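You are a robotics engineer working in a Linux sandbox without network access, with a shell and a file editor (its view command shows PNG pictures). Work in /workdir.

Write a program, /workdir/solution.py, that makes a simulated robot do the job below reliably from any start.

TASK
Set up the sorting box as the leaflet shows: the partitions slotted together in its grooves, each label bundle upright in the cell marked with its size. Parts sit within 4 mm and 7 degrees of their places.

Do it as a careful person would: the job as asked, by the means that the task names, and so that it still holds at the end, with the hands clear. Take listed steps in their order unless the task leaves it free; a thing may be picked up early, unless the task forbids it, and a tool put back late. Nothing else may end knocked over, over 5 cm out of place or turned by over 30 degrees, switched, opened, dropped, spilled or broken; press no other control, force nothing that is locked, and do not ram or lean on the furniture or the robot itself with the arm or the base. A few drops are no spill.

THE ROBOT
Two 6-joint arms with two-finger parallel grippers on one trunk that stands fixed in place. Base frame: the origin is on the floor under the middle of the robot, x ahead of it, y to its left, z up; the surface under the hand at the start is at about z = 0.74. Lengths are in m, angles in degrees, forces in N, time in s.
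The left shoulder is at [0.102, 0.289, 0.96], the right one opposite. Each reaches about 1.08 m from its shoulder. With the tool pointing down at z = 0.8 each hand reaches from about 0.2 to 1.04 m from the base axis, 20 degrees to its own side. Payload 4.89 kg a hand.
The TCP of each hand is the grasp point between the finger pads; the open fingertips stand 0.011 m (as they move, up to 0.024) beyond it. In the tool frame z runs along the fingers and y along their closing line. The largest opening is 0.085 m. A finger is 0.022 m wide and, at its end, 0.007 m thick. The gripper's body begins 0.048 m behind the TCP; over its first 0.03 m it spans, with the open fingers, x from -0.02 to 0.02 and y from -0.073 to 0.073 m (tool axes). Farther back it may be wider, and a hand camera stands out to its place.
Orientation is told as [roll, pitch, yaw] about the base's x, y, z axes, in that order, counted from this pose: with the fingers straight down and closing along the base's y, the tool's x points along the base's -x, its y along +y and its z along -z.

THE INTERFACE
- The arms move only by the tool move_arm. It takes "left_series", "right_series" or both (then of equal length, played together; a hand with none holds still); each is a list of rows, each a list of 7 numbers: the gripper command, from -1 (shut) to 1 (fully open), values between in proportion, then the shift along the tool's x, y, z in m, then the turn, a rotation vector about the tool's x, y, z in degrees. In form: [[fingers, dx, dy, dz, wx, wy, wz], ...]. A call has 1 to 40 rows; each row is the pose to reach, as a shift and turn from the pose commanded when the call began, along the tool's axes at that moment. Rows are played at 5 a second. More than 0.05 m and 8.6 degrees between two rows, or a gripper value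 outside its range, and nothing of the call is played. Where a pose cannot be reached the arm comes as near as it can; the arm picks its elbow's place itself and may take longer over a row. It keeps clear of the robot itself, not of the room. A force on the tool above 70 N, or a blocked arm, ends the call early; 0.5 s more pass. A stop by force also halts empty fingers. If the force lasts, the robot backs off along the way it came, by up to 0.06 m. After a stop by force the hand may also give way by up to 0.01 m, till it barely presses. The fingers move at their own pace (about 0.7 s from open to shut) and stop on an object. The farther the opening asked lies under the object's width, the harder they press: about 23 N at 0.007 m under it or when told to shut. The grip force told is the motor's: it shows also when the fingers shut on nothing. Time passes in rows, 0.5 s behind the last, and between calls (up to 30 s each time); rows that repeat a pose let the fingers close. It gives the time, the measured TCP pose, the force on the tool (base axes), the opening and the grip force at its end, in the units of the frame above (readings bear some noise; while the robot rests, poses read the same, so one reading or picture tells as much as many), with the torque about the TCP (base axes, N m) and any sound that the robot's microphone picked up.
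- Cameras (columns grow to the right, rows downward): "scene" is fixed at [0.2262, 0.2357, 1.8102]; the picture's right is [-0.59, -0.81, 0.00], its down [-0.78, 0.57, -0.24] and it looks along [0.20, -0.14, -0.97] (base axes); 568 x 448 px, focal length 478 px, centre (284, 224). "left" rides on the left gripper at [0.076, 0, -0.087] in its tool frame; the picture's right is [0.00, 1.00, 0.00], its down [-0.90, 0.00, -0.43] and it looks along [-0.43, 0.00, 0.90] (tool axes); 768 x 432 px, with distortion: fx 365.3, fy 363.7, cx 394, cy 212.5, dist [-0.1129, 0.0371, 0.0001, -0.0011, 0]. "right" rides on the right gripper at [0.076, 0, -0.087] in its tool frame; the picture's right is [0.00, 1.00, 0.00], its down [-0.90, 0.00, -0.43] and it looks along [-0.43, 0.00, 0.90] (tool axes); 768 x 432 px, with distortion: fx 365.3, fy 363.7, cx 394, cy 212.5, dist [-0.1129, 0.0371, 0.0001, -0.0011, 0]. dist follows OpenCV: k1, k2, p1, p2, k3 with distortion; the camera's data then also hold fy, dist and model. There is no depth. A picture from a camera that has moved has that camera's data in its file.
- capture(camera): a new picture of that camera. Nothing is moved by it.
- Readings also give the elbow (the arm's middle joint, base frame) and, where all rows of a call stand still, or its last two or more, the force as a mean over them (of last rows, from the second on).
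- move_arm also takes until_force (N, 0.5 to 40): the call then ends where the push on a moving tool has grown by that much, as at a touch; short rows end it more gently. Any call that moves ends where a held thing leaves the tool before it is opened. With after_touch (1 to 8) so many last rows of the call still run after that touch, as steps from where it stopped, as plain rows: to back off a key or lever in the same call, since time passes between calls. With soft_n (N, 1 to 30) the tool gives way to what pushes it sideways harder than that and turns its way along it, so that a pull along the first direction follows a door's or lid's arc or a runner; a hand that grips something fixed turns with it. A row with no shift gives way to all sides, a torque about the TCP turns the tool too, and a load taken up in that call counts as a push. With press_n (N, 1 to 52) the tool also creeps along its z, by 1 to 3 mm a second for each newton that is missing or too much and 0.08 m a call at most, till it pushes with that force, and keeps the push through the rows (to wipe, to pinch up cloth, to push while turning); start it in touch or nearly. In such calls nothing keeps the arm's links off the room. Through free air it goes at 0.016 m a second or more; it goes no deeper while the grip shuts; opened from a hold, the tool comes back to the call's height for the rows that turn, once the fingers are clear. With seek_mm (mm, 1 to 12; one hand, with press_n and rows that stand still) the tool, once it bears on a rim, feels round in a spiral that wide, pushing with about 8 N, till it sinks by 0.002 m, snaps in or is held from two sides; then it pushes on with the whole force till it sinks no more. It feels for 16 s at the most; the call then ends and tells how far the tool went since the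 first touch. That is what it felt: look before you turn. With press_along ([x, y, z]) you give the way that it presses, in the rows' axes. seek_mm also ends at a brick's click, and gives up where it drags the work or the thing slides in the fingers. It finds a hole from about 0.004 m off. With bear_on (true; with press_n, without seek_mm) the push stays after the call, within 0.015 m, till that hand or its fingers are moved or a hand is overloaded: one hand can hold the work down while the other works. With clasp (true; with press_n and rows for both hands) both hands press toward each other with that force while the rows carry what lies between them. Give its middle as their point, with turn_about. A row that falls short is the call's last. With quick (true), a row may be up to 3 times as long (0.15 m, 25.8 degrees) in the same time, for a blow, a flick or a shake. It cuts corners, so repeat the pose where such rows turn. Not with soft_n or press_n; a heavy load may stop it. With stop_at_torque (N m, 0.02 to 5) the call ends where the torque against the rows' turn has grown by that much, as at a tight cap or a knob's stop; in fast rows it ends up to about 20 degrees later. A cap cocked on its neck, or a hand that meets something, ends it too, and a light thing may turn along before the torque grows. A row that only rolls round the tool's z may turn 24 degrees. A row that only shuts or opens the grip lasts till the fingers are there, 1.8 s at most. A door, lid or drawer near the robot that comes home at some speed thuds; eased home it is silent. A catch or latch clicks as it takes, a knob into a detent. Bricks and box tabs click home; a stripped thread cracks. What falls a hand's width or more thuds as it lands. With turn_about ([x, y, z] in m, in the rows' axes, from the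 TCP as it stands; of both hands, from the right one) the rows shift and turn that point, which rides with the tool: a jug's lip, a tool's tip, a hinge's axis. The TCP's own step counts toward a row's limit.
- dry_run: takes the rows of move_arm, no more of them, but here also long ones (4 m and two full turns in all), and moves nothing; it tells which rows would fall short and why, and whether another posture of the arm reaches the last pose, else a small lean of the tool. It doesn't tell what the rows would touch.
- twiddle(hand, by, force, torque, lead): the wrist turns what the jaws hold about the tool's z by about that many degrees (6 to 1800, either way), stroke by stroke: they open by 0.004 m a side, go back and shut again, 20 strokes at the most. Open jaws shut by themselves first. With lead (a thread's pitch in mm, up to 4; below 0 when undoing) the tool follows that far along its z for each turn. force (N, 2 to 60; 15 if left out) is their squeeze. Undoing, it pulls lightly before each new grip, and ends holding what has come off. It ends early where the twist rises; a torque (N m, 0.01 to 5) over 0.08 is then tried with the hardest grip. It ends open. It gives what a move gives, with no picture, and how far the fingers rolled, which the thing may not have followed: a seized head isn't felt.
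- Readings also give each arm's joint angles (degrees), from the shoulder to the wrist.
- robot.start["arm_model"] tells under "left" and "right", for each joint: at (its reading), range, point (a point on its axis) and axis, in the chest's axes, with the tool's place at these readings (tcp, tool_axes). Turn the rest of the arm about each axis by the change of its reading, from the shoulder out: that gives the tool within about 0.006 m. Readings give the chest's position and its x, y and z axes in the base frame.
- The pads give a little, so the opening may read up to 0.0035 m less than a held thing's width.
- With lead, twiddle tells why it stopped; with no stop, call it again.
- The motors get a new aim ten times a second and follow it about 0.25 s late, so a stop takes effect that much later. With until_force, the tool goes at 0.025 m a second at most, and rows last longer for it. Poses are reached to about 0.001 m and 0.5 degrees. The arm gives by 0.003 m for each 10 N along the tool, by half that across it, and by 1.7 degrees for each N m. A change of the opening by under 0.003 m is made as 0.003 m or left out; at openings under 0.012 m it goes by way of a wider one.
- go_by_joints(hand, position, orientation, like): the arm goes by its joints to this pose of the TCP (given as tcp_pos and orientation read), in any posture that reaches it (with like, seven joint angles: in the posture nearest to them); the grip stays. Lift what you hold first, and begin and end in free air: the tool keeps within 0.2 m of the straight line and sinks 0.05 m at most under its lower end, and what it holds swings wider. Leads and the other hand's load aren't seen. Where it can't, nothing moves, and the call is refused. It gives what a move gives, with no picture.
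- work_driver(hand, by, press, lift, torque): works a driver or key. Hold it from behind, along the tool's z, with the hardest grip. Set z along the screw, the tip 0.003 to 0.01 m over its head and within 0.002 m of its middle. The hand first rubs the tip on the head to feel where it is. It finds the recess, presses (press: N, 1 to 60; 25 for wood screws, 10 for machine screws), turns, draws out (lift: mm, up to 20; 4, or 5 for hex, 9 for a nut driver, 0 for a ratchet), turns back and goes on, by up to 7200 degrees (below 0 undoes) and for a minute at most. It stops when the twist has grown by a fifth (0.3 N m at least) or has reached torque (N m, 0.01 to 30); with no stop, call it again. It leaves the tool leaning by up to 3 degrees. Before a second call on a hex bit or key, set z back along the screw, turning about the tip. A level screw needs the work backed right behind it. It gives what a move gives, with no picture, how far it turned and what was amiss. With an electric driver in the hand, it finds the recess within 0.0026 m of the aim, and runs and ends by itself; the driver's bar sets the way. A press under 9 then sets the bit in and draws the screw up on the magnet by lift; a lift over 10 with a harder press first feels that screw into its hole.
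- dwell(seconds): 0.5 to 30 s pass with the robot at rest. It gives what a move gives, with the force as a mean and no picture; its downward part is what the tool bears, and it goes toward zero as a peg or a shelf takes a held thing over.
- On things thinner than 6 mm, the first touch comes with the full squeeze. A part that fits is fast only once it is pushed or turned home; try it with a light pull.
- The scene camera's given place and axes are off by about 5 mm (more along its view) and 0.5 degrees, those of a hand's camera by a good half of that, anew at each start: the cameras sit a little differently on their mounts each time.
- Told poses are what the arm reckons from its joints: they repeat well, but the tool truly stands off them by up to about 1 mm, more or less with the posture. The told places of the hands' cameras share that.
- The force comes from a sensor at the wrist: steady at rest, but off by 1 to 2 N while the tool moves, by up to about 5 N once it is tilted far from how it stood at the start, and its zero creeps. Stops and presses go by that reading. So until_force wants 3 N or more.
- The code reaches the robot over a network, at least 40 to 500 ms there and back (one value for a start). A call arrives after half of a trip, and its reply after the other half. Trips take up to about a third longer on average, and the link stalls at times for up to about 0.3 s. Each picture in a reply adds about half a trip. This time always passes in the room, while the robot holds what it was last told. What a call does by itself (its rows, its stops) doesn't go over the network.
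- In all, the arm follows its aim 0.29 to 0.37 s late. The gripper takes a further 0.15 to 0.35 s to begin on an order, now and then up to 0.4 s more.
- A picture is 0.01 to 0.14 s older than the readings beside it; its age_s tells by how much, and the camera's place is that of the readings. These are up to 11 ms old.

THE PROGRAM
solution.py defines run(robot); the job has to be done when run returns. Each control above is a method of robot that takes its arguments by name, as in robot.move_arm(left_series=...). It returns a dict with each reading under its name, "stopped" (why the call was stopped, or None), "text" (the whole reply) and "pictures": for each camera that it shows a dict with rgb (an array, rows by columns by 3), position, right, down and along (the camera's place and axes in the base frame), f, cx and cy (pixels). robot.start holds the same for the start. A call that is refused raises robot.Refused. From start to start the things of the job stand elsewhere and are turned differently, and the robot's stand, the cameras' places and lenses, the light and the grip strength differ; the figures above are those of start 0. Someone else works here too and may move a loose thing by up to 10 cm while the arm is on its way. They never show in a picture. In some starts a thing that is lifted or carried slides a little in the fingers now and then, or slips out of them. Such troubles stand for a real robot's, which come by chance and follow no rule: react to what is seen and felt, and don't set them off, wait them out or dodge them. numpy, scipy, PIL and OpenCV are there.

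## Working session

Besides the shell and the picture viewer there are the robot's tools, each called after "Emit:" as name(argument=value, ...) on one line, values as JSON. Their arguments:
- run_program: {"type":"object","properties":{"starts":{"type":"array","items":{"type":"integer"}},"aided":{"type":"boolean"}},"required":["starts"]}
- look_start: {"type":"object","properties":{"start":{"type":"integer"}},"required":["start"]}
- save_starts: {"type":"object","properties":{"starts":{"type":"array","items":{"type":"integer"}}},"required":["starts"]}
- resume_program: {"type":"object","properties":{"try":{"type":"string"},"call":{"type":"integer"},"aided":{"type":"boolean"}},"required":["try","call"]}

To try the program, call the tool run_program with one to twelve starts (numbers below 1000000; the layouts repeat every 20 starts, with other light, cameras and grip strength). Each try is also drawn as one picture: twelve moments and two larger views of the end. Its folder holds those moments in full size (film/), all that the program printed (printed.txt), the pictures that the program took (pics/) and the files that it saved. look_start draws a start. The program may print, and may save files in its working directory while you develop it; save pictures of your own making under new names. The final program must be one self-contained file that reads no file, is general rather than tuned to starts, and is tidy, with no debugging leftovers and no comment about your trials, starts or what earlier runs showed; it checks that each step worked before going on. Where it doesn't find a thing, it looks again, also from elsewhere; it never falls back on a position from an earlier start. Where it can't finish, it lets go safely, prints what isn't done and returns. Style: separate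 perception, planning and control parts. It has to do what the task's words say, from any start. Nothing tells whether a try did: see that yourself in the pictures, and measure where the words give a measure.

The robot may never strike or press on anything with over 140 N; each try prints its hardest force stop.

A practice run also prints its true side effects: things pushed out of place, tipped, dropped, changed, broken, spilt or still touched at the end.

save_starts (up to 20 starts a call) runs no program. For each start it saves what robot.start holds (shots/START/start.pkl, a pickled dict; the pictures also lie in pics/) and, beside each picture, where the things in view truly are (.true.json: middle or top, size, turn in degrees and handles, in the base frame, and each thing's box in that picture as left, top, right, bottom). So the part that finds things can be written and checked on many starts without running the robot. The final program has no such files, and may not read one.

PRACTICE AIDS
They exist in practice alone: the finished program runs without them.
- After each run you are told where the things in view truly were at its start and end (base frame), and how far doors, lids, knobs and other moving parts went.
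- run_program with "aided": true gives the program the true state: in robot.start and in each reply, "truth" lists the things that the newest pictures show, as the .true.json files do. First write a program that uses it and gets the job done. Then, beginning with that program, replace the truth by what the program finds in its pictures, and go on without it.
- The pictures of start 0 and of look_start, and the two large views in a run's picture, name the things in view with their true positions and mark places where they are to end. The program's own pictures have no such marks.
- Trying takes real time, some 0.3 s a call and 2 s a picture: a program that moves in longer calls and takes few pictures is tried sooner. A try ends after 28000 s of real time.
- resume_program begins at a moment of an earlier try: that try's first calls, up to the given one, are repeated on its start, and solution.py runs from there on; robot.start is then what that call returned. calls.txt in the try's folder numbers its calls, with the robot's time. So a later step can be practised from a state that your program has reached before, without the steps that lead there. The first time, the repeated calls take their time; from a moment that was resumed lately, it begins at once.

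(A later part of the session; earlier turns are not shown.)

```bash
cd /workdir; cat src/38_scene.py; cat src/50_control.py
```

```text
class Scene:
    """What is known of the things, kept up to date from pictures."""

    def __init__(self):
        self.box = Thing("box", BOX)
        self.parts = parts_in_order()
        self.holders = []
        self.overview = []    # the pictures of the last survey

    @property
    def level(self):
        """Height of the mat on which the box stands."""
        return TABLE_HEIGHT + BOARD_THICKNESS if self.box.pose is None else self.box.pose[2, 3]

    @property
    def work_area(self):
        return square(self.box.middle, (0.28, 0.35))

    def others(self, thing):
        """All things at known places but this one."""
        return [other for other in [self.box, *self.holders, *self.parts]
                if other.pose is not None and not other.held and other.name != thing.name]

    def seat_of(self, part):
        """Of the part's two equal poses in its seat, the one nearer to its pose."""
        seat = self.box.pose @ part.seat
        return min(seat, half_turned(seat), key=lambda p: gap(p, part.pose)[1])

    def is_seated(self, part):
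        if part.pose is None or part.seat is None or part.held:
            return False
        distance, angle = gap(self.seat_of(part), part.pose)
        return distance < 3.2 * MM and angle < 6

    def is_built_in(self, part):
        """Whether it is a seated partition that later parts hold fast and largely hide."""
        return (not part.is_bundle and self.is_seated(part)
                and any(map(self.is_seated, self.parts[self.parts.index(part) + 1:])))

    # ---- the box

    def move_box(self, place):
        for part in filter(self.is_seated, self.parts):
            part.pose = place @ inverse(self.box.pose) @ part.pose
        self.box.pose = place

    def track_box(self, views, loads=()):
        """Finds the box again close to where it was. Tells if it is there."""
        play, others = spread((3, 3, 1e-3), (1e-3, 1e-3, 2)), [*self.others(self.box), *loads]
        found, quality = follow(views, self.box, others, play)
        if quality > LIKELY:
            refine(views, {found: play}, others, (2, 2), ARM_SLACK)
            self.move_box(found.pose)
        return quality > LIKELY

    def seek_box(self, views, area):
        """Looks for the box all over an area; it is taken to stay on its level. Tells if it was found."""
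        found, quality = search(views, self.box, [], area, self.level)
        if quality > POSSIBLE:
            self.move_box(pose((*found.pose[:2, 3], self.level), turn(Z, heading(found.pose[:, 0]))))
        return quality > POSSIBLE and self.track_box(views) or quality > FAIR

    def calibrate(self, views):
        """Finds how a camera sits on its mount from pictures of the box. Tells if that worked.

        Pictures from many sides also tell where the box is; a single one takes that as known.
        """
        camera, others = views[0].camera, self.others(self.box)
        for view in views:
            align(view, self.box, others)
        for prior in [spread(10, (0.05, 0.05, 3))] * 3 if len(views) > 1 else [FIRM]:
            refine(views, {self.box: prior}, others, (4, 4, 3, 2, 2), ARM_SLACK, MOUNT_SLACK)
            for view in views:
                view.pose = view.told @ camera.fix
        worked = all(edge_support([view], self.box, others)[0] > 0.7 for view in views)
        if not worked:
            camera.fix = np.eye(4)
        return worked

    # ---- the parts

    def accept(self, views, part, found, quality, least):
        """Takes a fit as the part's pose if it is good enough, and tells so."""
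        if quality > least:
            part.pose = right_way_round(views, found, self.others(part)) if part.is_bundle else found.pose
        return quality > least

    def track(self, views, part, least=LIKELY):
        """Finds a part again close to where it was. Tells if it is there."""
        if part.pose is None:
            return False
        racked = any(gap(holder.pose, part.pose)[0] < 5 * MM for holder in self.holders)
        play = spread((3, 1, 0.3), (2, 0.1, 1)) if racked else spread(3, 4)
        found, quality = follow(views, part, self.others(part), play)
        if self.is_built_in(part):
            return self.accept(views, part, found, quality, SURE) or True
        return self.accept(views, part, found, quality, least)

    def track_held(self, views, load, closing):
        """Finds a held part, which can only slide between the pads; closing is in the part's axes."""
        play = spread(4 - 3.85 * np.abs(closing), 0.1 + 5 * np.abs(closing))
        found, quality = follow(views, load, self.others(load), play)
        load.pose = found.pose
        return quality > LIKELY

    def track_offered(self, views, load, fingertips):
        """Finds a partition that a hand holds out; it may have swung between the fingertips."""
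        others = self.others(load)
        fits = [follow(views, load, others, spread(3, 4))]
        if fits[0][1] < PERFECT:
            fits.append(search_swung(views, load, others, fingertips))
        return self.accept(views, load, *max(fits, key=lambda fit: fit[1]), FAIR)

    def seek(self, views, part):
        """Looks for a part that rests somewhere round the box."""
        others = self.others(part)
        if part.shape in RACKED:
            racked = Thing(part.name, RACKED[part.shape])
            if self.accept(views, part, *search(views, racked, others, self.work_area, self.level), FAIR):
                self.holders = [holder for holder in self.holders if gap(holder.pose, part.pose)[0] > 0.03]
                self.holders.append(Thing("holder", HOLDERS[part.shape], part.pose))
                return
        found = search(views, part, others, self.work_area, self.level - BOARD_THICKNESS / 3)
        self.accept(views, part, *found, POSSIBLE)

    def seek_fallen(self, views, part, area):
        """Looks for a part that may lie askew, unless it is where it was thought to be. Tells if found."""
        others = self.others(part)
        found, quality = search_fallen(views, part, others, area, self.level)
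        if part.pose is not None:
            near, support = follow(views, part, others, spread(3, 4))
            if support > quality - 0.05 or quality < FAIR:
                return self.accept(views, part, near, support, LIKELY)
        return self.accept(views, part, found, quality, FAIR)

    def take_stock(self, views):
        """Brings all parts up to date; those not found have no pose afterwards."""
        self.overview = views
        lost = [part for part in self.parts if not part.held and not self.track(views, part)]
        for part in lost:
            part.pose = None
        for part in sorted(lost, key=lambda part: not part.is_bundle):
            self.seek(views, part)

    def note_fall(self, part, place):
        """Guesses where a part has landed that fell from this pose: back, in its seat or on the mat."""
        below = raised(place, self.level - apply(place, part.shape.corners)[:, 2].min())
        near = [guess for guess in (part.pose, self.seat_of(part.at(place)))
                if np.linalg.norm(guess[:2, 3] - place[:2, 3]) < 8 * MM and gap(guess, place)[1] < 15]
        part.pose = near[0] if near else below

    # ---- free space

    def seen_against(self, points, colours):
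        """Through which points some picture of the survey shows a surface of one of these colours."""
        seen = np.zeros(len(points), bool)
        for view in self.overview:
            pixels = view.project(points)
            free = view.contains(pixels)
            for hand in view.hands:
                free &= np.isinf(first_hit(*hand, view.eye, points, 2 * MM))
            for step in ((-2, -2), (-2, 2), (2, -2), (2, 2)):
                columns, rows = (pixels[free] + step + 0.5).astype(int).T
                free[free] = view.evidence[rows, columns][:, [*map(COLOURS.index, colours)]].max(1) > 0
            seen |= free
        return seen

    def unknown(self, points):
        """Which points are not known to be free, apart from the box."""
        by_box = distance_to(self.box.pose, [np.array([BOX.corners.min(0), BOX.corners.max(0) + Z])], points)
        return (by_box > 8 * MM) & ~self.seen_against(points, ["mat", "table"])

    def bare_mat(self):
        """A function that tells how far round a place (x, y) the survey showed nothing but mat."""
        step = 5 * MM
        cells = grid(self.work_area, step)
        points = np.dstack([cells, np.full(cells.shape[:2], self.level)]).reshape(-1, 3)
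        bare = self.seen_against(points, ["mat"]).reshape(cells.shape[:2]).astype(np.uint8)
        room = cv2.distanceTransform(cv2.medianBlur(bare, 3), cv2.DIST_L2, 3) * step

        def room_at(places):
            index = np.clip((places[..., :2] - cells[0, 0]) / step + 0.5, 0, np.subtract(room.shape, 1))
            return room[tuple(np.moveaxis(index, -1, 0).astype(int))]

        return room_at


# ======================================================================================
# Control
# ======================================================================================

class Mishap(Exception):
    """A step has not turned out as planned."""


class Arm:
    """One arm with its gripper and camera; aim is the pose that it was last told to take."""

    def __init__(self, robot, side):
        self.robot, self.side, self.camera = robot, side, Camera()
        self.part, self.grasp, self.has_lost_part = None, None, False
        self.read(robot.start)
        self.aim, self.grip = self.pose, FULL_OPENING

    def read(self, reply):
        angles = Rotation.from_euler("xyz", reply[f"{self.side}_orientation"], degrees=True)
        self.pose = pose(reply[f"{self.side}_tcp_pos"], angles.as_matrix() @ TOOL_DOWN)
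        self.opening = min(reply[f"{self.side}_opening"], FULL_OPENING)
        if self.part and self.opening < PLATE / 2:
            self.has_lost_part = True

    def catch_up(self):
        """Reads the arm anew: a hard stop of the other one may have moved it."""
        self.read(self.robot.dwell(seconds=0.5))
        if gap(self.aim, self.pose)[0] > 3 * MM:
            self.aim = self.pose

    @property
    def solid(self):
        return self.pose, gripper_blocks(self.opening)

    @property
    def load(self):
        """The held part at its present place."""
        return self.part.at(self.pose @ self.grasp.hold)

    def hold(self, part, grasp=None):
        """Notes what the hand holds from now on."""
        for thing, held in ((self.part, False), (part, True)):
            if thing:
                thing.held = held
        self.part, self.grasp, self.has_lost_part = part, grasp, False

    # ---- rows

    def path(self, targets, step, degrees):
        """Poses from the aim through the targets, the way round that keeps the wrist in its range."""
        stops = [np.r_[p[:3, 3], lean_and_yaw(p)[0], wrist_angle(p, self.side) + heading(p[:3, 3] - SHOULDERS[self.side])]
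                 for p in (self.aim, *targets)]
        states = []
        for start, end in zip(stops, stops[1:]):
            change = end - start
            count = max(np.linalg.norm(change[:3]) / step, (np.linalg.norm(change[3:6]) + abs(change[6])) / degrees)
            states += list(np.linspace(start, end, int(np.ceil(count)) + 1)[1:])
        return [pose(s[:3], turn(s[3:6], 1) @ tool_rotation(s[6])) for s in states]

    def series(self, poses):
        """Poses as the rows of a call; their turn goes on smoothly beyond half a circle."""
        twists = [to_twist(inverse(self.aim) @ p) for p in poses]
        for before, twist in zip(twists, twists[1:]):
            if np.linalg.norm(twist[3:] - before[3:]) > np.pi:
                twist[3:] -= 2 * np.pi * unit(twist[3:])
        fingers = 2 * float(self.grip) / FULL_OPENING - 1
        return {f"{self.side}_series": [[fingers, *t[:3].tolist(), *np.degrees(t[3:]).tolist()] for t in twists]}

    def play(self, poses, **options):
        """Sends poses as rows. Tells whether the hand got to the last one unhindered."""
        for first in range(0, len(poses), 21):
            batch = poses[first:first + 21]
            reply = self.robot.move_arm(**self.series(batch), **options)
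            self.read(reply)
            distance, angle = gap(batch[-1], self.pose)
            hindered = reply["stopped"] or distance > 0.02 or angle > 5
            self.aim = self.pose if hindered else batch[-1]
            if self.part and "left the tool" in (reply["stopped"] or ""):
                self.has_lost_part = True
            if self.has_lost_part:
                raise Mishap(f"the {self.part.name} has slipped out of the fingers")
            if reply["stopped"] and "until_force" not in options:
                raise Mishap(f"the {self.side} arm was stopped on its way")
            if hindered:
                return False
        self.aim = self.aim @ from_twist(0.15 * to_twist(inverse(self.aim) @ self.pose))
        return distance < 3 * MM and angle < 2

    # ---- motions

    def move(self, *targets, step=0.04, degrees=8, **options):
        return self.play(self.path(targets, step, degrees) + [targets[-1]] * 2, **options)

    def feel(self, *targets, step=3 * MM, force=5):
        """Moves slowly and stops at a touch. Tells whether it got there without one."""
        return self.move(*targets, step=step, degrees=1.5, until_force=force)

    def stops_to(self, target, height):
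        """Up to the height, across, and down to the target."""
        return [raised(p, max(0, height - p[2, 3])) for p in (self.aim, target)] + [target]

    def travel(self, target, height=0):
        return self.move(*self.stops_to(target, height))

    def reaches(self, target, height=0):
        """Whether the arm could travel to a pose; nothing moves."""
        poses = self.path(self.stops_to(target, height), 0.1, 30) + [target]
        return "fall short" not in self.robot.dry_run(**self.series(poses))["text"]

    def rise(self, height):
        """Goes straight up to a height, gently at first."""
        for top, step in ((min(height, self.aim[2, 3] + 0.02), 0.005), (height, 0.02)):
            if top > self.aim[2, 3] + 2 * MM:
                self.move(raised(self.aim, top - self.aim[2, 3]), step=step)

        self.grip = min(opening, FULL_OPENING)
        self.play([self.aim] * 5)

    def let_go(self, opening, distance=APPROACH):
        """Opens and draws the fingers back."""
        self.hold(None)
        self.set_grip(opening)
        self.move(backed(self.aim, distance), step=0.01)

    def close_on(self, place, grasp):
        """Brings the open fingers round a part in this pose and shuts them. Tells if they have it."""
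        tool = place @ inverse(grasp.hold)
        touched = not self.feel(backed(tool, -grasp.sink), step=4 * MM)
        if gap(self.pose, tool)[0] < 2.5 * MM + grasp.sink:
            if touched:
                self.move(backed(self.aim, 1.5 * MM))
            self.set_grip(0)
            if max(grasp.width - 5 * MM, PLATE / 2) < self.opening < grasp.width + 4 * MM:
                return True
        self.let_go(grasp.opening)
        return False
```

```bash
cd /workdir; cat src/40_plan.py
```

```text
# ======================================================================================
# Planning
# ======================================================================================

SHOULDERS = {"left": np.array([0.102, 0.289, 0.96]), "right": np.array([0.102, -0.289, 0.96])}
PARKING = {"left": pose((0.25, 0.8, 1.2), tool_rotation(60)),
           "right": pose((0.25, -0.8, 1.2), tool_rotation(-60))}
TRAVEL_HEIGHT = 0.14    # of the TCP over the mat: what it holds then clears the filled box
TALLEST = 0.06    # of the things on the mat
MAT_REACH = 0.13    # from the box to the mat's far edge, behind which the leaflet stands
APPROACH = 35 * MM
AWKWARD = 6    # cost of a grasp from which on it pays to make room first
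# The 24 ways to stand squarely: upright ones first, then those with the top to the left or the robot.
ATTITUDES = sorted(Rotation.create_group("O").as_matrix().round(), key=lambda r: -r[:, 2] @ (-1, 2, 9))

# hold is the part's pose in the tool's axes, and width what lies between the pads. The fingers come
# with this opening, and feel by sink beyond their place for what the part lies on.
Grasp = collections.namedtuple("Grasp", "hold width cost sink opening")
# A part is put down in the pose rest; without one it is taken for the box.
Move = collections.namedtuple("Move", "side grasp rest")


def wrist_angle(tool, side="left"):
    """About how far the arm's last joint is turned in this pose."""
    return wrapped(lean_and_yaw(tool)[1] - heading(tool[:3, 3] - SHOULDERS[side]))


def is_comfortable(tool, side="left"):
    """Whether the wrist has room and the hand leans, if much, to the robot or sideways."""
    lean, wrist = angle_between(tool[:3, 2], -Z), abs(wrist_angle(tool, side))
    return wrist < 160 if lean < 30 else wrist < 145 and lean < 55 and tool[0, 2] > -0.3


def eye_pose(eye, yaw, pitch):
    """The tool pose that puts the hand's camera at the eye."""
    rotation = tool_rotation(yaw, pitch)
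    return pose(eye - rotation @ CAMERA_IN_TOOL, rotation)


def survey_poses(centre):
    """Tool poses that show the box and all round it: wide views, then close ones, then a wide one."""
    views = [((0, -0.13, 0.38), 0, 25), ((-0.15, -0.05, 0.33), 0, 0), ((0, 0.13, 0.38), 0, 25),
             ((0, 0.2, 0.33), -90, 0), ((0, 0.076, 0.23), -90, 0), ((-0.076, 0, 0.23), 0, 0),
             ((0, -0.076, 0.23), 90, 0), ((0, -0.2, 0.33), 90, 0)]
    return [eye_pose(centre + offset, yaw, pitch) for offset, yaw, pitch in views]


def clearance(tool, opening, solids):
    """The least distance of the hand from some solids, as far as it is small."""
    blocks = gripper_blocks(opening)
    tips, room = apply(tool, np.vstack([corners(b) for b in blocks])), 0.03
    for frame, theirs in solids:
        nearest = distance_to(frame, theirs, tips).min()
        if nearest < 0.04:
            room = min(room, nearest, distance_to(tool, blocks, apply(frame, skin(theirs, 5 * MM))).min())
    return room


def lowest_point(tool, opening):
    return min(apply(tool, corners(b))[:, 2].min() for b in gripper_blocks(opening))


def grasps_at(tip, approach, closing, width, cost=0, sink=0):
    """The grasps, with either finger on either side, whose fingertips reach this point."""
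    rotations = [np.column_stack([np.cross(line, approach), line, approach]) for line in (closing, -closing)]
    return [Grasp(inverse(pose(tip - approach * fingertip(width), rotation)), width, cost, sink, None)
            for rotation in rotations]


def partition_grasps(part):
    """From the top by the faces, as for the box: a cross partition by its tab."""
    if part.shape is CROSS:
        return grasps_at(Z * (PLATE_HEIGHT + 1 * MM), -Z, Y, PLATE)
    return [grasp for x in (0, -12, 12, -36, 36, -48, 48)
            for grasp in grasps_at(X * x * MM + Z * (PLATE_HEIGHT - 14 * MM), -Z, Y, PLATE, abs(x) / 10)]


def pinches(points, axis, closing, approach):
    """Grasps of a plate across one of its axes, all along it and at several depths.

    The fingers may close a little askew to that axis. Shallow grasps feel for what lies beneath.
    """
    across, grasps = np.cross(closing, approach), []
    along = points @ across
    for offset in np.linspace(along.min() + 4 * MM, along.max() - 4 * MM, int(np.ptp(along) / (7 * MM)) + 1):
        between = points[np.abs(along - offset) < 10 * MM]
        levels = between @ axis
        sides = [between[np.abs(levels - level) < 0.5 * MM] for level in (levels.min(), levels.max())]
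        firsts = np.array([side[(side @ approach).argmin()] for side in sides])
        if np.ptp(levels) < np.ptp(points @ axis) * 0.75:
            continue
        for depth, cost in ((12, 0), (7, 1), (4, 2.5), (1.8, 3.5))[:2 if axis[1] else 4]:
            reach = (firsts @ approach).max() + depth * MM
            held = [side[side @ approach < reach] for side in sides]
            middle = np.mean([side.mean(0) for side in held], axis=0)
            cost += np.linalg.norm(middle - points.mean(0)) / 0.04 + abs(middle @ across - offset) / 0.01
            tip = across * offset + approach * reach + closing * (middle @ closing)
            grasps += grasps_at(tip, approach, closing, np.ptp(levels), cost, 4 * MM * (depth < 5))
    return grasps


def fallen_partition_grasps(part):
    """Grasps from about above for a partition that lies anyhow: by its faces, its edges or its ends."""
    down, grasps = -part.pose[2, :3], []
    for axis in (Y, Z, X) if part.shape is CROSS else (Y, Z):
        slope = 90 - angle_between(axis, down)
        for askew in (0, np.clip(slope, -20, 20))[:1 + (abs(slope) > 4)]:
            closing = turn(unit(np.cross(down, axis)), askew) @ axis
            steepest = unit(down - closing * (down @ closing))
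            for lean in (0, 18, -18, 36, -36):
                approach = turn(closing, lean) @ steepest
                slant = angle_between(approach, down)
                if slant < 55:
                    grasps += [grasp._replace(cost=grasp.cost + abs(askew) / 10 + slant / 25)
                               for grasp in pinches(part.shape.skin, axis, closing, approach)]
    return grasps


def squared(grasp):
    """The grasp once the fingers have shut: they turn a plate square to themselves by its faces."""
    if grasp.width > 2 * PLATE:
        return grasp
    normal = grasp.hold[:3, 1] * np.sign(grasp.hold[1, 1])
    pivot = pose(Z * (fingertip(PLATE) - 6 * MM))
    swing = pose(rotation=turn(unit(np.cross(normal, Y)), angle_between(normal, Y)))
    return grasp._replace(hold=pivot @ swing @ inverse(pivot) @ grasp.hold)


def bundle_grasps(bundle, lean):
    """From the side that is up, or leaning from there by an angle about the fingers' line."""
    down = -bundle.pose[2, :3]
    vertical = np.abs(down).argmax()
    straight = np.eye(3)[vertical] * np.sign(down[vertical])
    depths = ((13 if vertical == 2 and not lean else 16, 0), (8, 6))
    grasps = []
    for axis, way, slide, (depth, cost) in itertools.product(
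            {0, 1, 2} - {vertical}, {lean, -lean}, (0, -7, 7, -14, 14), depths):
        closing = np.eye(3)[axis]
        approach, across = turn(closing, way) @ straight, np.cross(closing, straight)
        if abs(slide) * MM < np.abs(across) @ BUNDLE_HALF - 6 * MM:
            tip = approach * (depth * MM - (BUNDLE_HALF / (np.abs(approach) + 1e-9)).min()) + across * slide * MM
            grasps += grasps_at(tip, approach, closing, 2 * BUNDLE_HALF[axis], cost + (axis != 1) * 2 + abs(slide) / 4)
    return grasps


class Planner:
    """Chooses how one hand moves parts. reaches tells whether its arm can take a tool pose."""

    def __init__(self, scene, side, reaches, failed):
        self.scene, self.side, self.reaches, self.failed = scene, side, reaches, failed

    def room_at(self):
        return self.scene.bare_mat()

    def fit(self, part, grasp):
        """The grasp with the opening that suits the room round the part and its full cost, if any."""
        scene, tool = self.scene, part.pose @ inverse(grasp.hold)
        floor = min(scene.level, apply(part.pose, part.shape.corners)[:, 2].min())
        solids, fits = [other.solid for other in scene.others(part)], []
        if (not is_comfortable(tool, self.side) or lowest_point(tool, grasp.width) < floor - grasp.sink / 8
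                or clearance(tool, grasp.width, solids) < 0.3 * MM):
            return None
        overhang = max(0, apply(tool, CAMERA_IN_TOOL)[0] - scene.box.middle[0] - MAT_REACH)
        cost = grasp.cost + 30 * overhang + (wrist_angle(tool, self.side) / 110) ** 4
        cost += 8 * sum(np.less(gap(grasp.hold, hold), (6 * MM, 10)).all() for hold in self.failed[part.name])
        for margin, narrow in ((10, 0), (7, 1), (5, 2.5), (3, 5)):
            opening = min(grasp.width + 2 * margin * MM, FULL_OPENING)
            way = [backed(tool, back) for back in (0, APPROACH / 2, APPROACH)]
            room = min(clearance(place, opening, solids) for place in way)
            fingers = apply(tool, skin(gripper_blocks(opening + 4 * MM)[:2], 12 * MM))
            risk = max(0, 5 - room / MM) + 0.3 * scene.unknown(fingers).sum()
            if room > 0.8 * MM and min(clearance(place, opening, [part.solid]) for place in way) > 1.5 * MM:
                fits.append(grasp._replace(opening=opening, cost=cost + narrow + risk))
            if risk < 1:
                break
        return min(fits, key=lambda fit: fit.cost, default=None)

    def grasps(self, part, candidates):
        """Those of the grasps that the hand has room for and can reach, the best first."""
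        fits = filter(None, (self.fit(part, grasp) for grasp in sorted(candidates, key=lambda g: g.cost)))
        fits = sorted(itertools.islice(fits, 80), key=lambda fit: fit.cost)
        return (grasp for grasp in fits[:16] if self.reaches(part.pose @ inverse(grasp.hold)))

    def rests(self, part, grasp, attitudes):
        """Poses on the bare mat in which the hand can let go of the part, the roomiest first."""
        scene, solids = self.scene, [other.solid for other in self.scene.others(part)]
        places = grid(scene.work_area, 0.02).reshape(-1, 2)
        places = places[self.room_at(places) > 0.025]
        attitudes = [r for r in attitudes if angle_between(r @ grasp.hold[2, :3], -Z) < 55]
        poses = settled_poses(part.shape, attitudes, places, lambda _: scene.level)
        outlines = part.shape.skin[::7] @ poses[:, :3, :3].transpose(0, 2, 1) + poses[:, None, :3, 3]
        room = np.min([self.room_at(outlines) + 0.01, *(distance_to(*s, outlines) for s in solids)], (0, 2))
        rank = np.repeat(np.arange(len(attitudes)), len(places))
        remoteness = np.linalg.norm(poses[:, :2, 3] - SHOULDERS["left"][:2] - X[:2] * 0.35, axis=1)
        for k in np.argsort(2 * MM * rank + 0.02 * remoteness - np.minimum(room, 0.05))[:120]:
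            tool = poses[k] @ inverse(grasp.hold)
            if (room[k] > 0.015 and is_comfortable(tool, self.side)
                    and lowest_point(tool, grasp.width) > scene.level - grasp.sink
                    and clearance(tool, grasp.opening, solids) > 5 * MM and self.reaches(tool)):
                yield poses[k]

    def turning_grasps(self, bundle):
        """Grasps that lean so that a quarter turn brings the bundle's top further up."""
        if self.room_at(bundle.middle) < 0.025:
            return []
        upside_down = bundle.pose[2, 2] < -0.5
        return self.grasps(bundle, [g for g in bundle_grasps(bundle, 45) if upside_down or g.hold[2, 2] < -0.5])

    def is_easy_to_turn(self, bundle):
        return any(grasp.cost < 0.75 * AWKWARD for grasp in itertools.islice(self.turning_grasps(bundle), 1))

    def shift(self, part, grasps, attitudes):
        """A move to a free place; a bundle is to be upright there, or fit to be turned further."""
        for grasp in itertools.islice(grasps, 4):
            for rest in itertools.islice(self.rests(part, squared(grasp), attitudes), 30):
                if not part.is_bundle or rest[2, 2] > 0.5 or self.is_easy_to_turn(part.at(rest)):
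                    return Move(self.side, grasp, rest)
        return None

    def move_aside(self, part):
        """A move to a free place; the hand leans if it cannot get at a bundle otherwise."""
        choices = ([bundle_grasps(part, lean) for lean in (0, 25)] if part.is_bundle
                   else [fallen_partition_grasps(part)])
        moves = (self.shift(part, self.grasps(part, candidates), ATTITUDES) for candidates in choices)
        return next(filter(None, moves), None)

    def move_partition(self, part):
        """The left hand takes it for the box; the right one takes it to hand it over."""
        if self.side == "left":
            grasps = self.grasps(part, partition_grasps(part))
        else:
            free = [grasp for grasp in fallen_partition_grasps(part) if leaves_top_free(part, grasp)]
            grasps = (grasp for grasp in self.grasps(part, free) if handover(part, squared(grasp))[1])
        return next((Move(self.side, grasp, None) for grasp in grasps), None)

    def move(self, part):
        """The next move that brings a part nearer to its seat, if this hand can make one."""
        if not part.is_bundle:
            return self.move_partition(part)
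        if self.side == "right":
            return self.move_aside(part)
        if part.pose[2, 2] > 0.7:
            grasp = next(self.grasps(part, bundle_grasps(part, 0)), None)
            return Move(self.side, grasp, None) if grasp else self.move_aside(part)
        higher = [r for r in ATTITUDES if r[2, 2] > part.pose[2, 2] + 0.5]
        return self.shift(part, self.turning_grasps(part), higher) or self.move_aside(part)


def leaves_top_free(part, grasp):
    """Whether the hand keeps off the side from which the other one takes a partition."""
    tool = inverse(grasp.hold)
    top = apply(inverse(partition_grasps(part)[0].hold), Z * fingertip(PLATE))
    on_top = distance_to(tool, gripper_blocks(grasp.width), top) < 12 * MM
    return tool[2, 2] > -0.6 and not (on_top and part.shape is CROSS)


def obstacles(scene, part):
    """The loose bundles that may stand in the way of taking a part, the nearest first."""
    def distance(other):
        return distance_to(*part.solid, apply(other.pose, other.shape.skin)).min()

    loose = [other for other in scene.others(part) if other.is_bundle and not scene.is_seated(other)]
    return sorted((other for other in loose if distance(other) < 0.05), key=distance)


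def handover(part, grasp):
    """Where the right hand holds out a partition, and the left hand's grasp, if there is room for one.

    Each hand comes from its own side, and both lean alike.
    """
    across, down = unit(grasp.hold[2, :3] + Z), unit(grasp.hold[2, :3] - Z + Y * 1e-6)
    options = []
    for taking in partition_grasps(part):
        rotation = np.array([np.cross(down, across), across, -down])
        place = pose((0.45, 0, 1.0) - rotation @ part.shape.middle, rotation)
        left, right = place @ inverse(taking.hold), place @ inverse(grasp.hold)
        taking = taking._replace(opening=PLATE + 20 * MM)
        room = clearance(left, taking.opening, [(right, gripper_blocks(grasp.width + 10 * MM))])
        if room > 3 * MM and max(abs(wrist_angle(left)), abs(wrist_angle(right, "right"))) < 155:
            options.append((taking.cost + max(0, 14 - room / MM) + abs(wrist_angle(left)) / 150, place, taking))
    return min(options, key=lambda option: option[0])[1:] if options else (None, None)


def choose_seat(scene, part, hold):
    """The part's seat or its half turn: a bundle is to read like its mark, if the wrist allows."""
    def wrist(seat):
        return abs(wrist_angle(scene.box.pose @ seat @ inverse(hold)))

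    if part.is_bundle and wrist(part.seat) < 160:
        return part.seat
    return min(part.seat, half_turned(part.seat), key=wrist)


def entry_stages(part):
    """The way from hovering to a little below the rim, as runs of poses in the seat's axes.

    A partition is hardly shorter than its grooves allow. So one end dips in first and is pushed
    against the back of its groove, and then the other end is lowered.
    """
    rim = RIM - FLOOR
    if part.is_bundle:
        return [[pose(Z * height) for height in stage] for stage in ([54 * MM], [52 * MM, rim - 6 * MM])]
    half = part.shape.corners[:, 0].max()

    def placed(along, height, slant):
        corner = (half + along * MM, 0, rim + height * MM)
        return pose(corner, turn(Y, np.degrees(slant * MM / half / 2))) @ pose(-X * half)

    return [[placed(-0.5, 10, 8)], [placed(-0.5, 8, 8), placed(-0.5, -4.5, 8), placed(0.8, -4.5, 8)],
            [placed(-0.2, -4.5, 8), placed(0, -7, 0)]]


def is_caught(part, actual, planned):
    """Whether a lower corner of a part has stayed higher than planned, or has gone astray."""
    feet = part.shape.corners[part.shape.corners[:, 2] < 1 * MM]
    errors = apply(actual, feet) - apply(planned, feet)
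    return errors[:, 2].max() > 3.3 * MM or np.abs(errors[:, :2]).max() > 3 * MM


def release_height(scene, part, tool, opening):
    """How far over the tool pose for its seat a part is let go, so that the fingers touch nothing."""
    solids = [other.solid for other in scene.others(part)]
    return next((height for height in np.arange(0, 0.02, 0.5 * MM)
                 if clearance(raised(tool, height), opening, solids) > 0.9 * MM), 0.02)
```

```bash
cd /workdir; cat src/55_lookout.py src/60_job.py
```

```text
# ======================================================================================
# Looking
# ======================================================================================

class GiveUp(Exception):
    """The job cannot be finished."""


class Lookout:
    """Brings the hands' cameras to where they see what the scene needs to know."""

    def __init__(self, robot, scene, arm, helper):
        self.robot, self.scene, self.arm, self.helper = robot, scene, arm, helper

    def travel_height(self, arm):
        """The height of the TCP at which the hand and its load pass over everything."""
        reach = np.linalg.norm(apply(arm.grasp.hold, arm.part.shape.corners), axis=1).max() if arm.part else 0
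        return self.scene.level + max(TRAVEL_HEIGHT, TALLEST + 0.01 + reach)

    def park(self, arm):
        """Takes an arm out of the other one's way."""
        if gap(arm.aim, PARKING[arm.side])[0] > 0.02:
            arm.travel(PARKING[arm.side], self.travel_height(arm))

    def bring_helper(self):
        """Points the right hand's camera at the box."""
        self.helper.travel(eye_pose(self.scene.box.pose[:3, 3] + (0.19, -0.27, 0.21), 125, -35))

    def view(self, arm, hiding=()):
        picture = self.robot.capture(camera=arm.side)["pictures"][arm.side]
        return View(picture, arm.camera, [self.arm.solid, self.helper.solid, *hiding])

    def view_from(self, tool):
        """A picture of the left hand's camera from this tool pose."""
        arm = self.arm
        arm.grip = arm.grip if arm.part else FULL_OPENING
        arm.travel(tool, tool[2, 3])
        return self.view(arm, [arm.load.solid] if arm.part else [])

    def views_round(self, tool, count):
        """Pictures with the hand rolled to one wrist angle after another; the last is from this pose."""
        wrist = wrist_angle(tool)
        angles = [wrist, wrist - np.copysign(80, wrist), wrist - np.copysign(160, wrist), wrist + np.copysign(65, wrist)]
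        return [self.view_from(tool @ pose(rotation=turn(Z, wrist - angle))) for angle in angles[count - 1::-1]]

    def pose_over(self, place, yaw):
        """A tool pose over a place, or towards the box from it as far as the arm's reach demands."""
        centre = raised(self.scene.box.pose, TRAVEL_HEIGHT)[:3, 3]
        offset = np.minimum(place - centre, MAT_REACH * X + Y) * (1, 1, 0)
        for share in (1, 0.7, 0.4):
            tools = [pose(centre + share * offset, tool_rotation(yaw + k)) for k in (0, 180)]
            tool = min(tools, key=lambda t: abs(wrist_angle(t)))
            if self.arm.reaches(tool):
                break
        return tool

    # ---- the whole work place

    def find_box(self):
        """Looks for the box from high up. Gives the view that shows it."""
        self.park(self.helper)
        for x, y in ((0.47, 0), (0.42, 0.2), (0.42, -0.15), (0.55, 0.05)):
            view = self.view_from(eye_pose(np.array([x, y, 1.25]), 0, 25))
            if self.scene.seek_box([view], square((x + 0.025, y), (0.275, 0.35))):
                return view
        raise GiveUp("the box is not to be found")

    def get_ready(self):
        """Calibrates both cameras on the box and finds the things. Tells if that worked."""
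        views = [self.find_box()]
        views += [self.view_from(tool) for tool in survey_poses(self.scene.box.pose[:3, 3])]
        if not self.scene.calibrate(views):
            return False
        self.scene.take_stock(views[:5] + views[-1:])
        own = self.view_from(self.pose_over(self.scene.box.middle, -90))
        self.bring_helper()
        return self.scene.track_box([own]) and self.scene.calibrate([self.view(self.helper)])

    def survey(self):
        """Looks over the whole work place and finds all things anew."""
        views = [self.find_box()]
        poses = survey_poses(self.scene.box.pose[:3, 3])
        views += [self.view_from(tool) for tool in poses[:4] + poses[-1:]]
        self.scene.track_box(views)
        self.scene.take_stock(views)

    def search_for(self, part):
        """Surveys, and then looks closely at one place after another until the part is found."""
        part.pose = None
        self.survey()
        if part.pose is not None and self.look_at(part):
            return
        part.pose = None
        for x, y in itertools.product((0, -0.12, 0.12, -0.24), (0, 0.14, -0.14, -0.26, 0.26)):
            place = self.scene.box.middle + (x, y, 0)
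            views = self.views_round(self.pose_over(place, 0), 3)
            if self.scene.seek_fallen(views, part, square(place, 0.08)):
                return
        raise GiveUp(f"the {part.name} is not to be found")

    # ---- single things

    def views_of(self, part, count):
        """Close pictures of the place where a part is thought to be."""
        self.park(self.helper)
        axes = part.pose[:3, :3].T
        yaw = heading(axes[0] if abs(axes[0, 2]) < 0.7 else axes[1])
        return self.views_round(self.pose_over(part.middle, yaw), count)

    def look_round(self, part):
        """Looks for a part all round its place. Tells if it was found."""
        views = self.views_of(part, 4)
        self.scene.track_box(views)
        return self.scene.seek_fallen(views, part, square(part.middle, 0.1))

    def look_at(self, part):
        """Looks closely at a part, and round its place if it is not there. Tells if it was found."""
        return self.scene.track(self.views_of(part, 2), part, SURE) or self.look_round(part)

    def view_box(self):
        """Pictures of both cameras, with the helper at its post, that show the box where it was."""
        views = [self.view(self.arm), self.view(self.helper)]
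        if not self.scene.track_box(views, [self.arm.load] if self.arm.part else []):
            raise Mishap("the box is not where it was")
        return views

    def measure_load(self):
        """Finds with both cameras where the box is and how the left hand holds its part."""
        arm, load = self.arm, self.arm.load
        if not self.scene.track_held(self.view_box(), load, arm.grasp.hold[1, :3]):
            raise Mishap(f"the {load.name} does not sit in the fingers as it did")
        arm.grasp = arm.grasp._replace(hold=inverse(arm.pose) @ load.pose)

    def measure_offer(self, taking):
        """Finds how the right hand holds a partition, from the side of the left hand's grasp."""
        helper, load = self.helper, self.helper.load
        views = self.views_round(backed(load.pose @ inverse(taking.hold), 0.1), 2)
        if not self.scene.track_offered(views, load, backed(helper.pose, -fingertip(helper.opening))):
            raise Mishap(f"the {load.name} does not sit in the right hand as it should")
        helper.grasp = helper.grasp._replace(hold=inverse(helper.pose) @ load.pose)

    def inspect(self):
        """Looks into the box from all sides. Tells whether every part is in its seat."""
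        self.park(self.helper)
        views = self.views_round(self.pose_over(self.scene.box.middle, 0), 4)
        scene = self.scene
        if not (scene.track_box(views) and all([scene.track(views, part) for part in scene.parts])):
            self.survey()
        return all(map(scene.is_seated, scene.parts))


# ======================================================================================
# The job
# ======================================================================================

class Job:
    """The left arm puts the parts in while the right one watches; that one also helps to fetch them."""

    def __init__(self, robot):
        self.scene = Scene()
        self.arms = self.arm, self.helper = Arm(robot, "left"), Arm(robot, "right")
        self.lookout = Lookout(robot, self.scene, self.arm, self.helper)
        self.failed = collections.defaultdict(list)    # the holds that came to nothing, by part
        self.cleared = set()    # parts, each with a bundle that was moved out of its way
        self.entries = 0    # tries to put the held part in
        self.troubled = False

    def make_way_for(self, arm):
        self.lookout.park(self.helper if arm is self.arm else self.arm)

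    def planner(self, arm):
        self.make_way_for(arm)
        reaches = functools.partial(arm.reaches, height=self.lookout.travel_height(arm))
        return Planner(self.scene, arm.side, reaches, self.failed)

    def rise(self, arm):
        arm.rise(self.lookout.travel_height(arm))

    # ---- handling

    def pick(self, arm, part, grasp):
        """Takes a part and lifts it."""
        tool = backed(part.pose @ inverse(grasp.hold), APPROACH)
        arm.grip = grasp.opening
        above = raised(tool, max(0, self.scene.level + TALLEST - lowest_point(tool, grasp.opening)))
        if not (arm.travel(above, self.lookout.travel_height(arm)) and (above[2, 3] == tool[2, 3] or arm.feel(tool))
                and arm.close_on(part.pose, grasp)):
            self.failed[part.name].append(grasp.hold)
            raise Mishap(f"the fingers have missed the {part.name}")
        arm.hold(part, squared(grasp))
        self.rise(arm)

    def set_down(self, arm, rest, anyway=False):
        """Puts the held part down in a pose on the mat, or anyway on whatever it meets there."""
        part, tool, height = arm.part, rest @ inverse(arm.grasp.hold), self.lookout.travel_height(arm)
        if not arm.travel(raised(tool, height - tool[2, 3]), height):
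            raise Mishap(f"the {arm.side} arm does not reach the place for the {part.name}")
        if arm.feel(raised(tool, 0.012), step=5 * MM, force=4) or gap(arm.pose, tool)[0] < 0.015:
            arm.feel(raised(tool, -8 * MM), step=2 * MM, force=4)
        elif not anyway:
            raise Mishap(f"something is in the way of the {part.name}")
        part.pose = rest
        arm.let_go(arm.grasp.opening)
        self.rise(arm)

    def put_aside(self, arm):
        """Puts the held part down wherever there is room."""
        rest = next(self.planner(arm).rests(arm.part, arm.grasp, ATTITUDES), None)
        if rest is None:
            raise Mishap(f"there is no room to put the {arm.part.name} down")
        self.set_down(arm, rest, anyway=True)

    def offer(self):
        """Holds out the right hand's partition. Gives the grasp with which the left hand can take it."""
        helper = self.helper
        for _ in range(3):
            place, grasp = handover(helper.part, helper.grasp)
            if grasp is None:
                break
            self.make_way_for(helper)
            helper.travel(place @ inverse(helper.grasp.hold), self.lookout.travel_height(helper))
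            self.lookout.measure_offer(grasp)
            tool = helper.load.pose @ inverse(grasp.hold)
            if gap(place, helper.load.pose)[1] < 12 and clearance(tool, grasp.opening, [helper.solid]) > 2 * MM:
                return grasp
        raise Mishap(f"there is no room for both hands on the {helper.part.name}")

    def hand_over(self):
        """Passes a partition from the right hand to the left one."""
        arm, helper, part = self.arm, self.helper, self.helper.part
        grasp = self.offer()
        arm.grip, place = grasp.opening, helper.load.pose
        if not (arm.move(backed(place @ inverse(grasp.hold), APPROACH)) and arm.close_on(place, grasp)):
            raise Mishap(f"the left hand has missed the {part.name}")
        helper.let_go(helper.grasp.width + 10 * MM, 0.12)
        arm.hold(part, grasp)

    def tool_for(self, place):
        """The left hand's pose that puts its part at a place in the box's axes."""
        return self.scene.box.pose @ place @ inverse(self.arm.grasp.hold)

    def enter(self, seat):
        """Lowers the left hand's part into its seat, looking after each stage. Tells if it went in."""
        arm, scene, part = self.arm, self.scene, self.arm.part
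        for number, stage in enumerate(entry_stages(part)):
            arrived = arm.feel(*(self.tool_for(seat @ step) for step in stage), step=2 * MM)
            self.lookout.measure_load()
            actual = inverse(scene.box.pose @ seat) @ arm.load.pose
            if not arrived or is_caught(part, actual, stage[-1]):
                return False
            if number and not part.is_bundle:
                seat = seat @ pose(X * actual[0, 3])    # lengthwise, the groove now knows best
        opening = arm.grasp.width + 10 * MM
        height = release_height(scene, part, self.tool_for(seat), opening)
        arm.feel(self.tool_for(raised(seat, height or -1 * MM)), force=8)
        if arm.pose[2, 3] > self.tool_for(seat)[2, 3] + height + 2.5 * MM:
            return False
        part.pose = scene.box.pose @ seat
        arm.let_go(opening)
        return True

    def insert(self):
        """Carries the left hand's part to the box, puts it in and takes the hand away."""
        arm, part = self.arm, self.arm.part
        seat = choose_seat(self.scene, part, arm.grasp.hold)
        hover = seat @ entry_stages(part)[0][0]
        self.make_way_for(arm)
        arm.travel(raised(self.tool_for(hover), 0.012), self.lookout.travel_height(arm))
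        self.lookout.bring_helper()
        for _ in range(6):
            if self.enter(seat):
                self.rise(arm)
                return
            arm.rise(self.tool_for(hover)[2, 3])
        raise Mishap(f"the {part.name} does not go in")

    # ---- steps

    def find_move(self, part, choose):
        """The move that is chosen for a part by the first arm that has one."""
        return next(filter(None, (choose(self.planner(arm), part) for arm in self.arms)), None)

    def make_move(self, part, move):
        arm = self.arm if move.side == "left" else self.helper
        self.make_way_for(arm)
        self.pick(arm, part, move.grasp)
        if move.rest is not None:
            self.set_down(arm, move.rest)
        elif arm is self.helper:
            self.hand_over()

    def clear_round(self, part):
        """Moves a bundle away that stands close to a part. Tells if there was one to move."""
        for other in obstacles(self.scene, part):
            if (part, other) not in self.cleared and self.lookout.look_at(other):
                move = self.find_move(other, Planner.move_aside)
                if move:
                    self.make_move(other, move)
                    self.cleared.add((part, other))
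                    return True
        return False

    def fetch(self, part):
        """Does the next thing that it takes to get a part into the left hand, fit for the box."""
        if part.pose is None or not self.lookout.look_at(part):
            self.lookout.search_for(part)
        if not self.scene.is_seated(part):
            move = self.find_move(part, Planner.move) or self.find_move(part, Planner.move_aside)
            if move and move.grasp.cost < AWKWARD or not self.clear_round(part):
                if not move:
                    raise Mishap(f"there is no room to take the {part.name}")
                self.make_move(part, move)

    def check(self, part):
        """Finds out where a part is that was let go of or has fallen."""
        if not self.lookout.look_round(part):
            self.lookout.search_for(part)

    def recover(self):
        """Gets the hands clear after a mishap, and finds what has fallen or moved."""
        for arm in self.arms:
            arm.catch_up()
        fallen = [arm.part for arm in self.arms if arm.has_lost_part]
        for arm in self.arms:
            if arm.has_lost_part:
                self.scene.note_fall(arm.part, arm.load.pose)
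                arm.hold(None)
            self.rise(arm)
        for part in fallen:
            self.check(part)
        if not fallen:
            self.lookout.survey()
        if self.helper.part:
            self.put_aside(self.helper)

    def advance(self, part):
        """Takes the next step that brings a part to its seat. Tells if it is there."""
        arm = self.arm
        from_above = arm.part is part and arm.grasp.hold[2, 2] < -0.85
        if from_above and self.entries < 2:
            self.entries += 1
            self.insert()
            if not self.scene.track(self.lookout.view_box(), part):
                self.check(part)
        elif arm.part:
            self.put_aside(arm)
        elif not self.scene.is_seated(part):
            self.entries = 0
            self.fetch(part)
        return self.scene.is_seated(part)

    def persist(self, step, tries):
        """Repeats a step until it tells that its work is done, and gets over mishaps on the way."""
        for _ in range(tries):
            try:
                if self.troubled:
                    self.recover()
                    self.troubled = False
                if step():
                    return True
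            except Mishap as mishap:
                print(f"Trying again: {mishap}.")
                self.troubled = True
        return False

    def install(self, part):
        """Works on a part until it is in its seat. The job can go on without a bundle."""
        try:
            if not self.persist(functools.partial(self.advance, part), 16):
                raise GiveUp(f"the {part.name} could not be put in")
        except GiveUp as reason:
            if not part.is_bundle:
                raise
            print(f"Going on for now: {reason}.")

    def do(self):
        if not self.persist(self.lookout.get_ready, 3):
            raise GiveUp("the box is not seen well enough")
        for _ in range(3):
            for part in self.scene.parts:
                self.install(part)
            if self.persist(self.lookout.inspect, 1):
                return
        raise GiveUp("not all parts are in their seats")

    def finish(self):
        """Puts down what the hands still hold and takes them away from the work."""
        for arm in self.arms:
            with contextlib.suppress(Mishap):
                if arm.part:
                    self.rise(arm)
                    self.put_aside(arm)
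            with contextlib.suppress(Mishap):
                if arm.part:
                    arm.feel(raised(arm.aim, self.scene.level - arm.aim[2, 3]))
            with contextlib.suppress(Mishap):
                if arm.part:
                    arm.let_go(arm.grasp.opening)
                self.lookout.park(arm)


def run(robot):
    job = Job(robot)
    try:
        job.do()
    except (GiveUp, robot.Refused) as reason:
        print(f"Giving up: {reason}.")
    job.finish()
    missing = [part.name for part in job.scene.parts if not job.scene.is_seated(part)]
    print("Not in place: " + ", ".join(missing) if missing else "All parts are in their places.")
```

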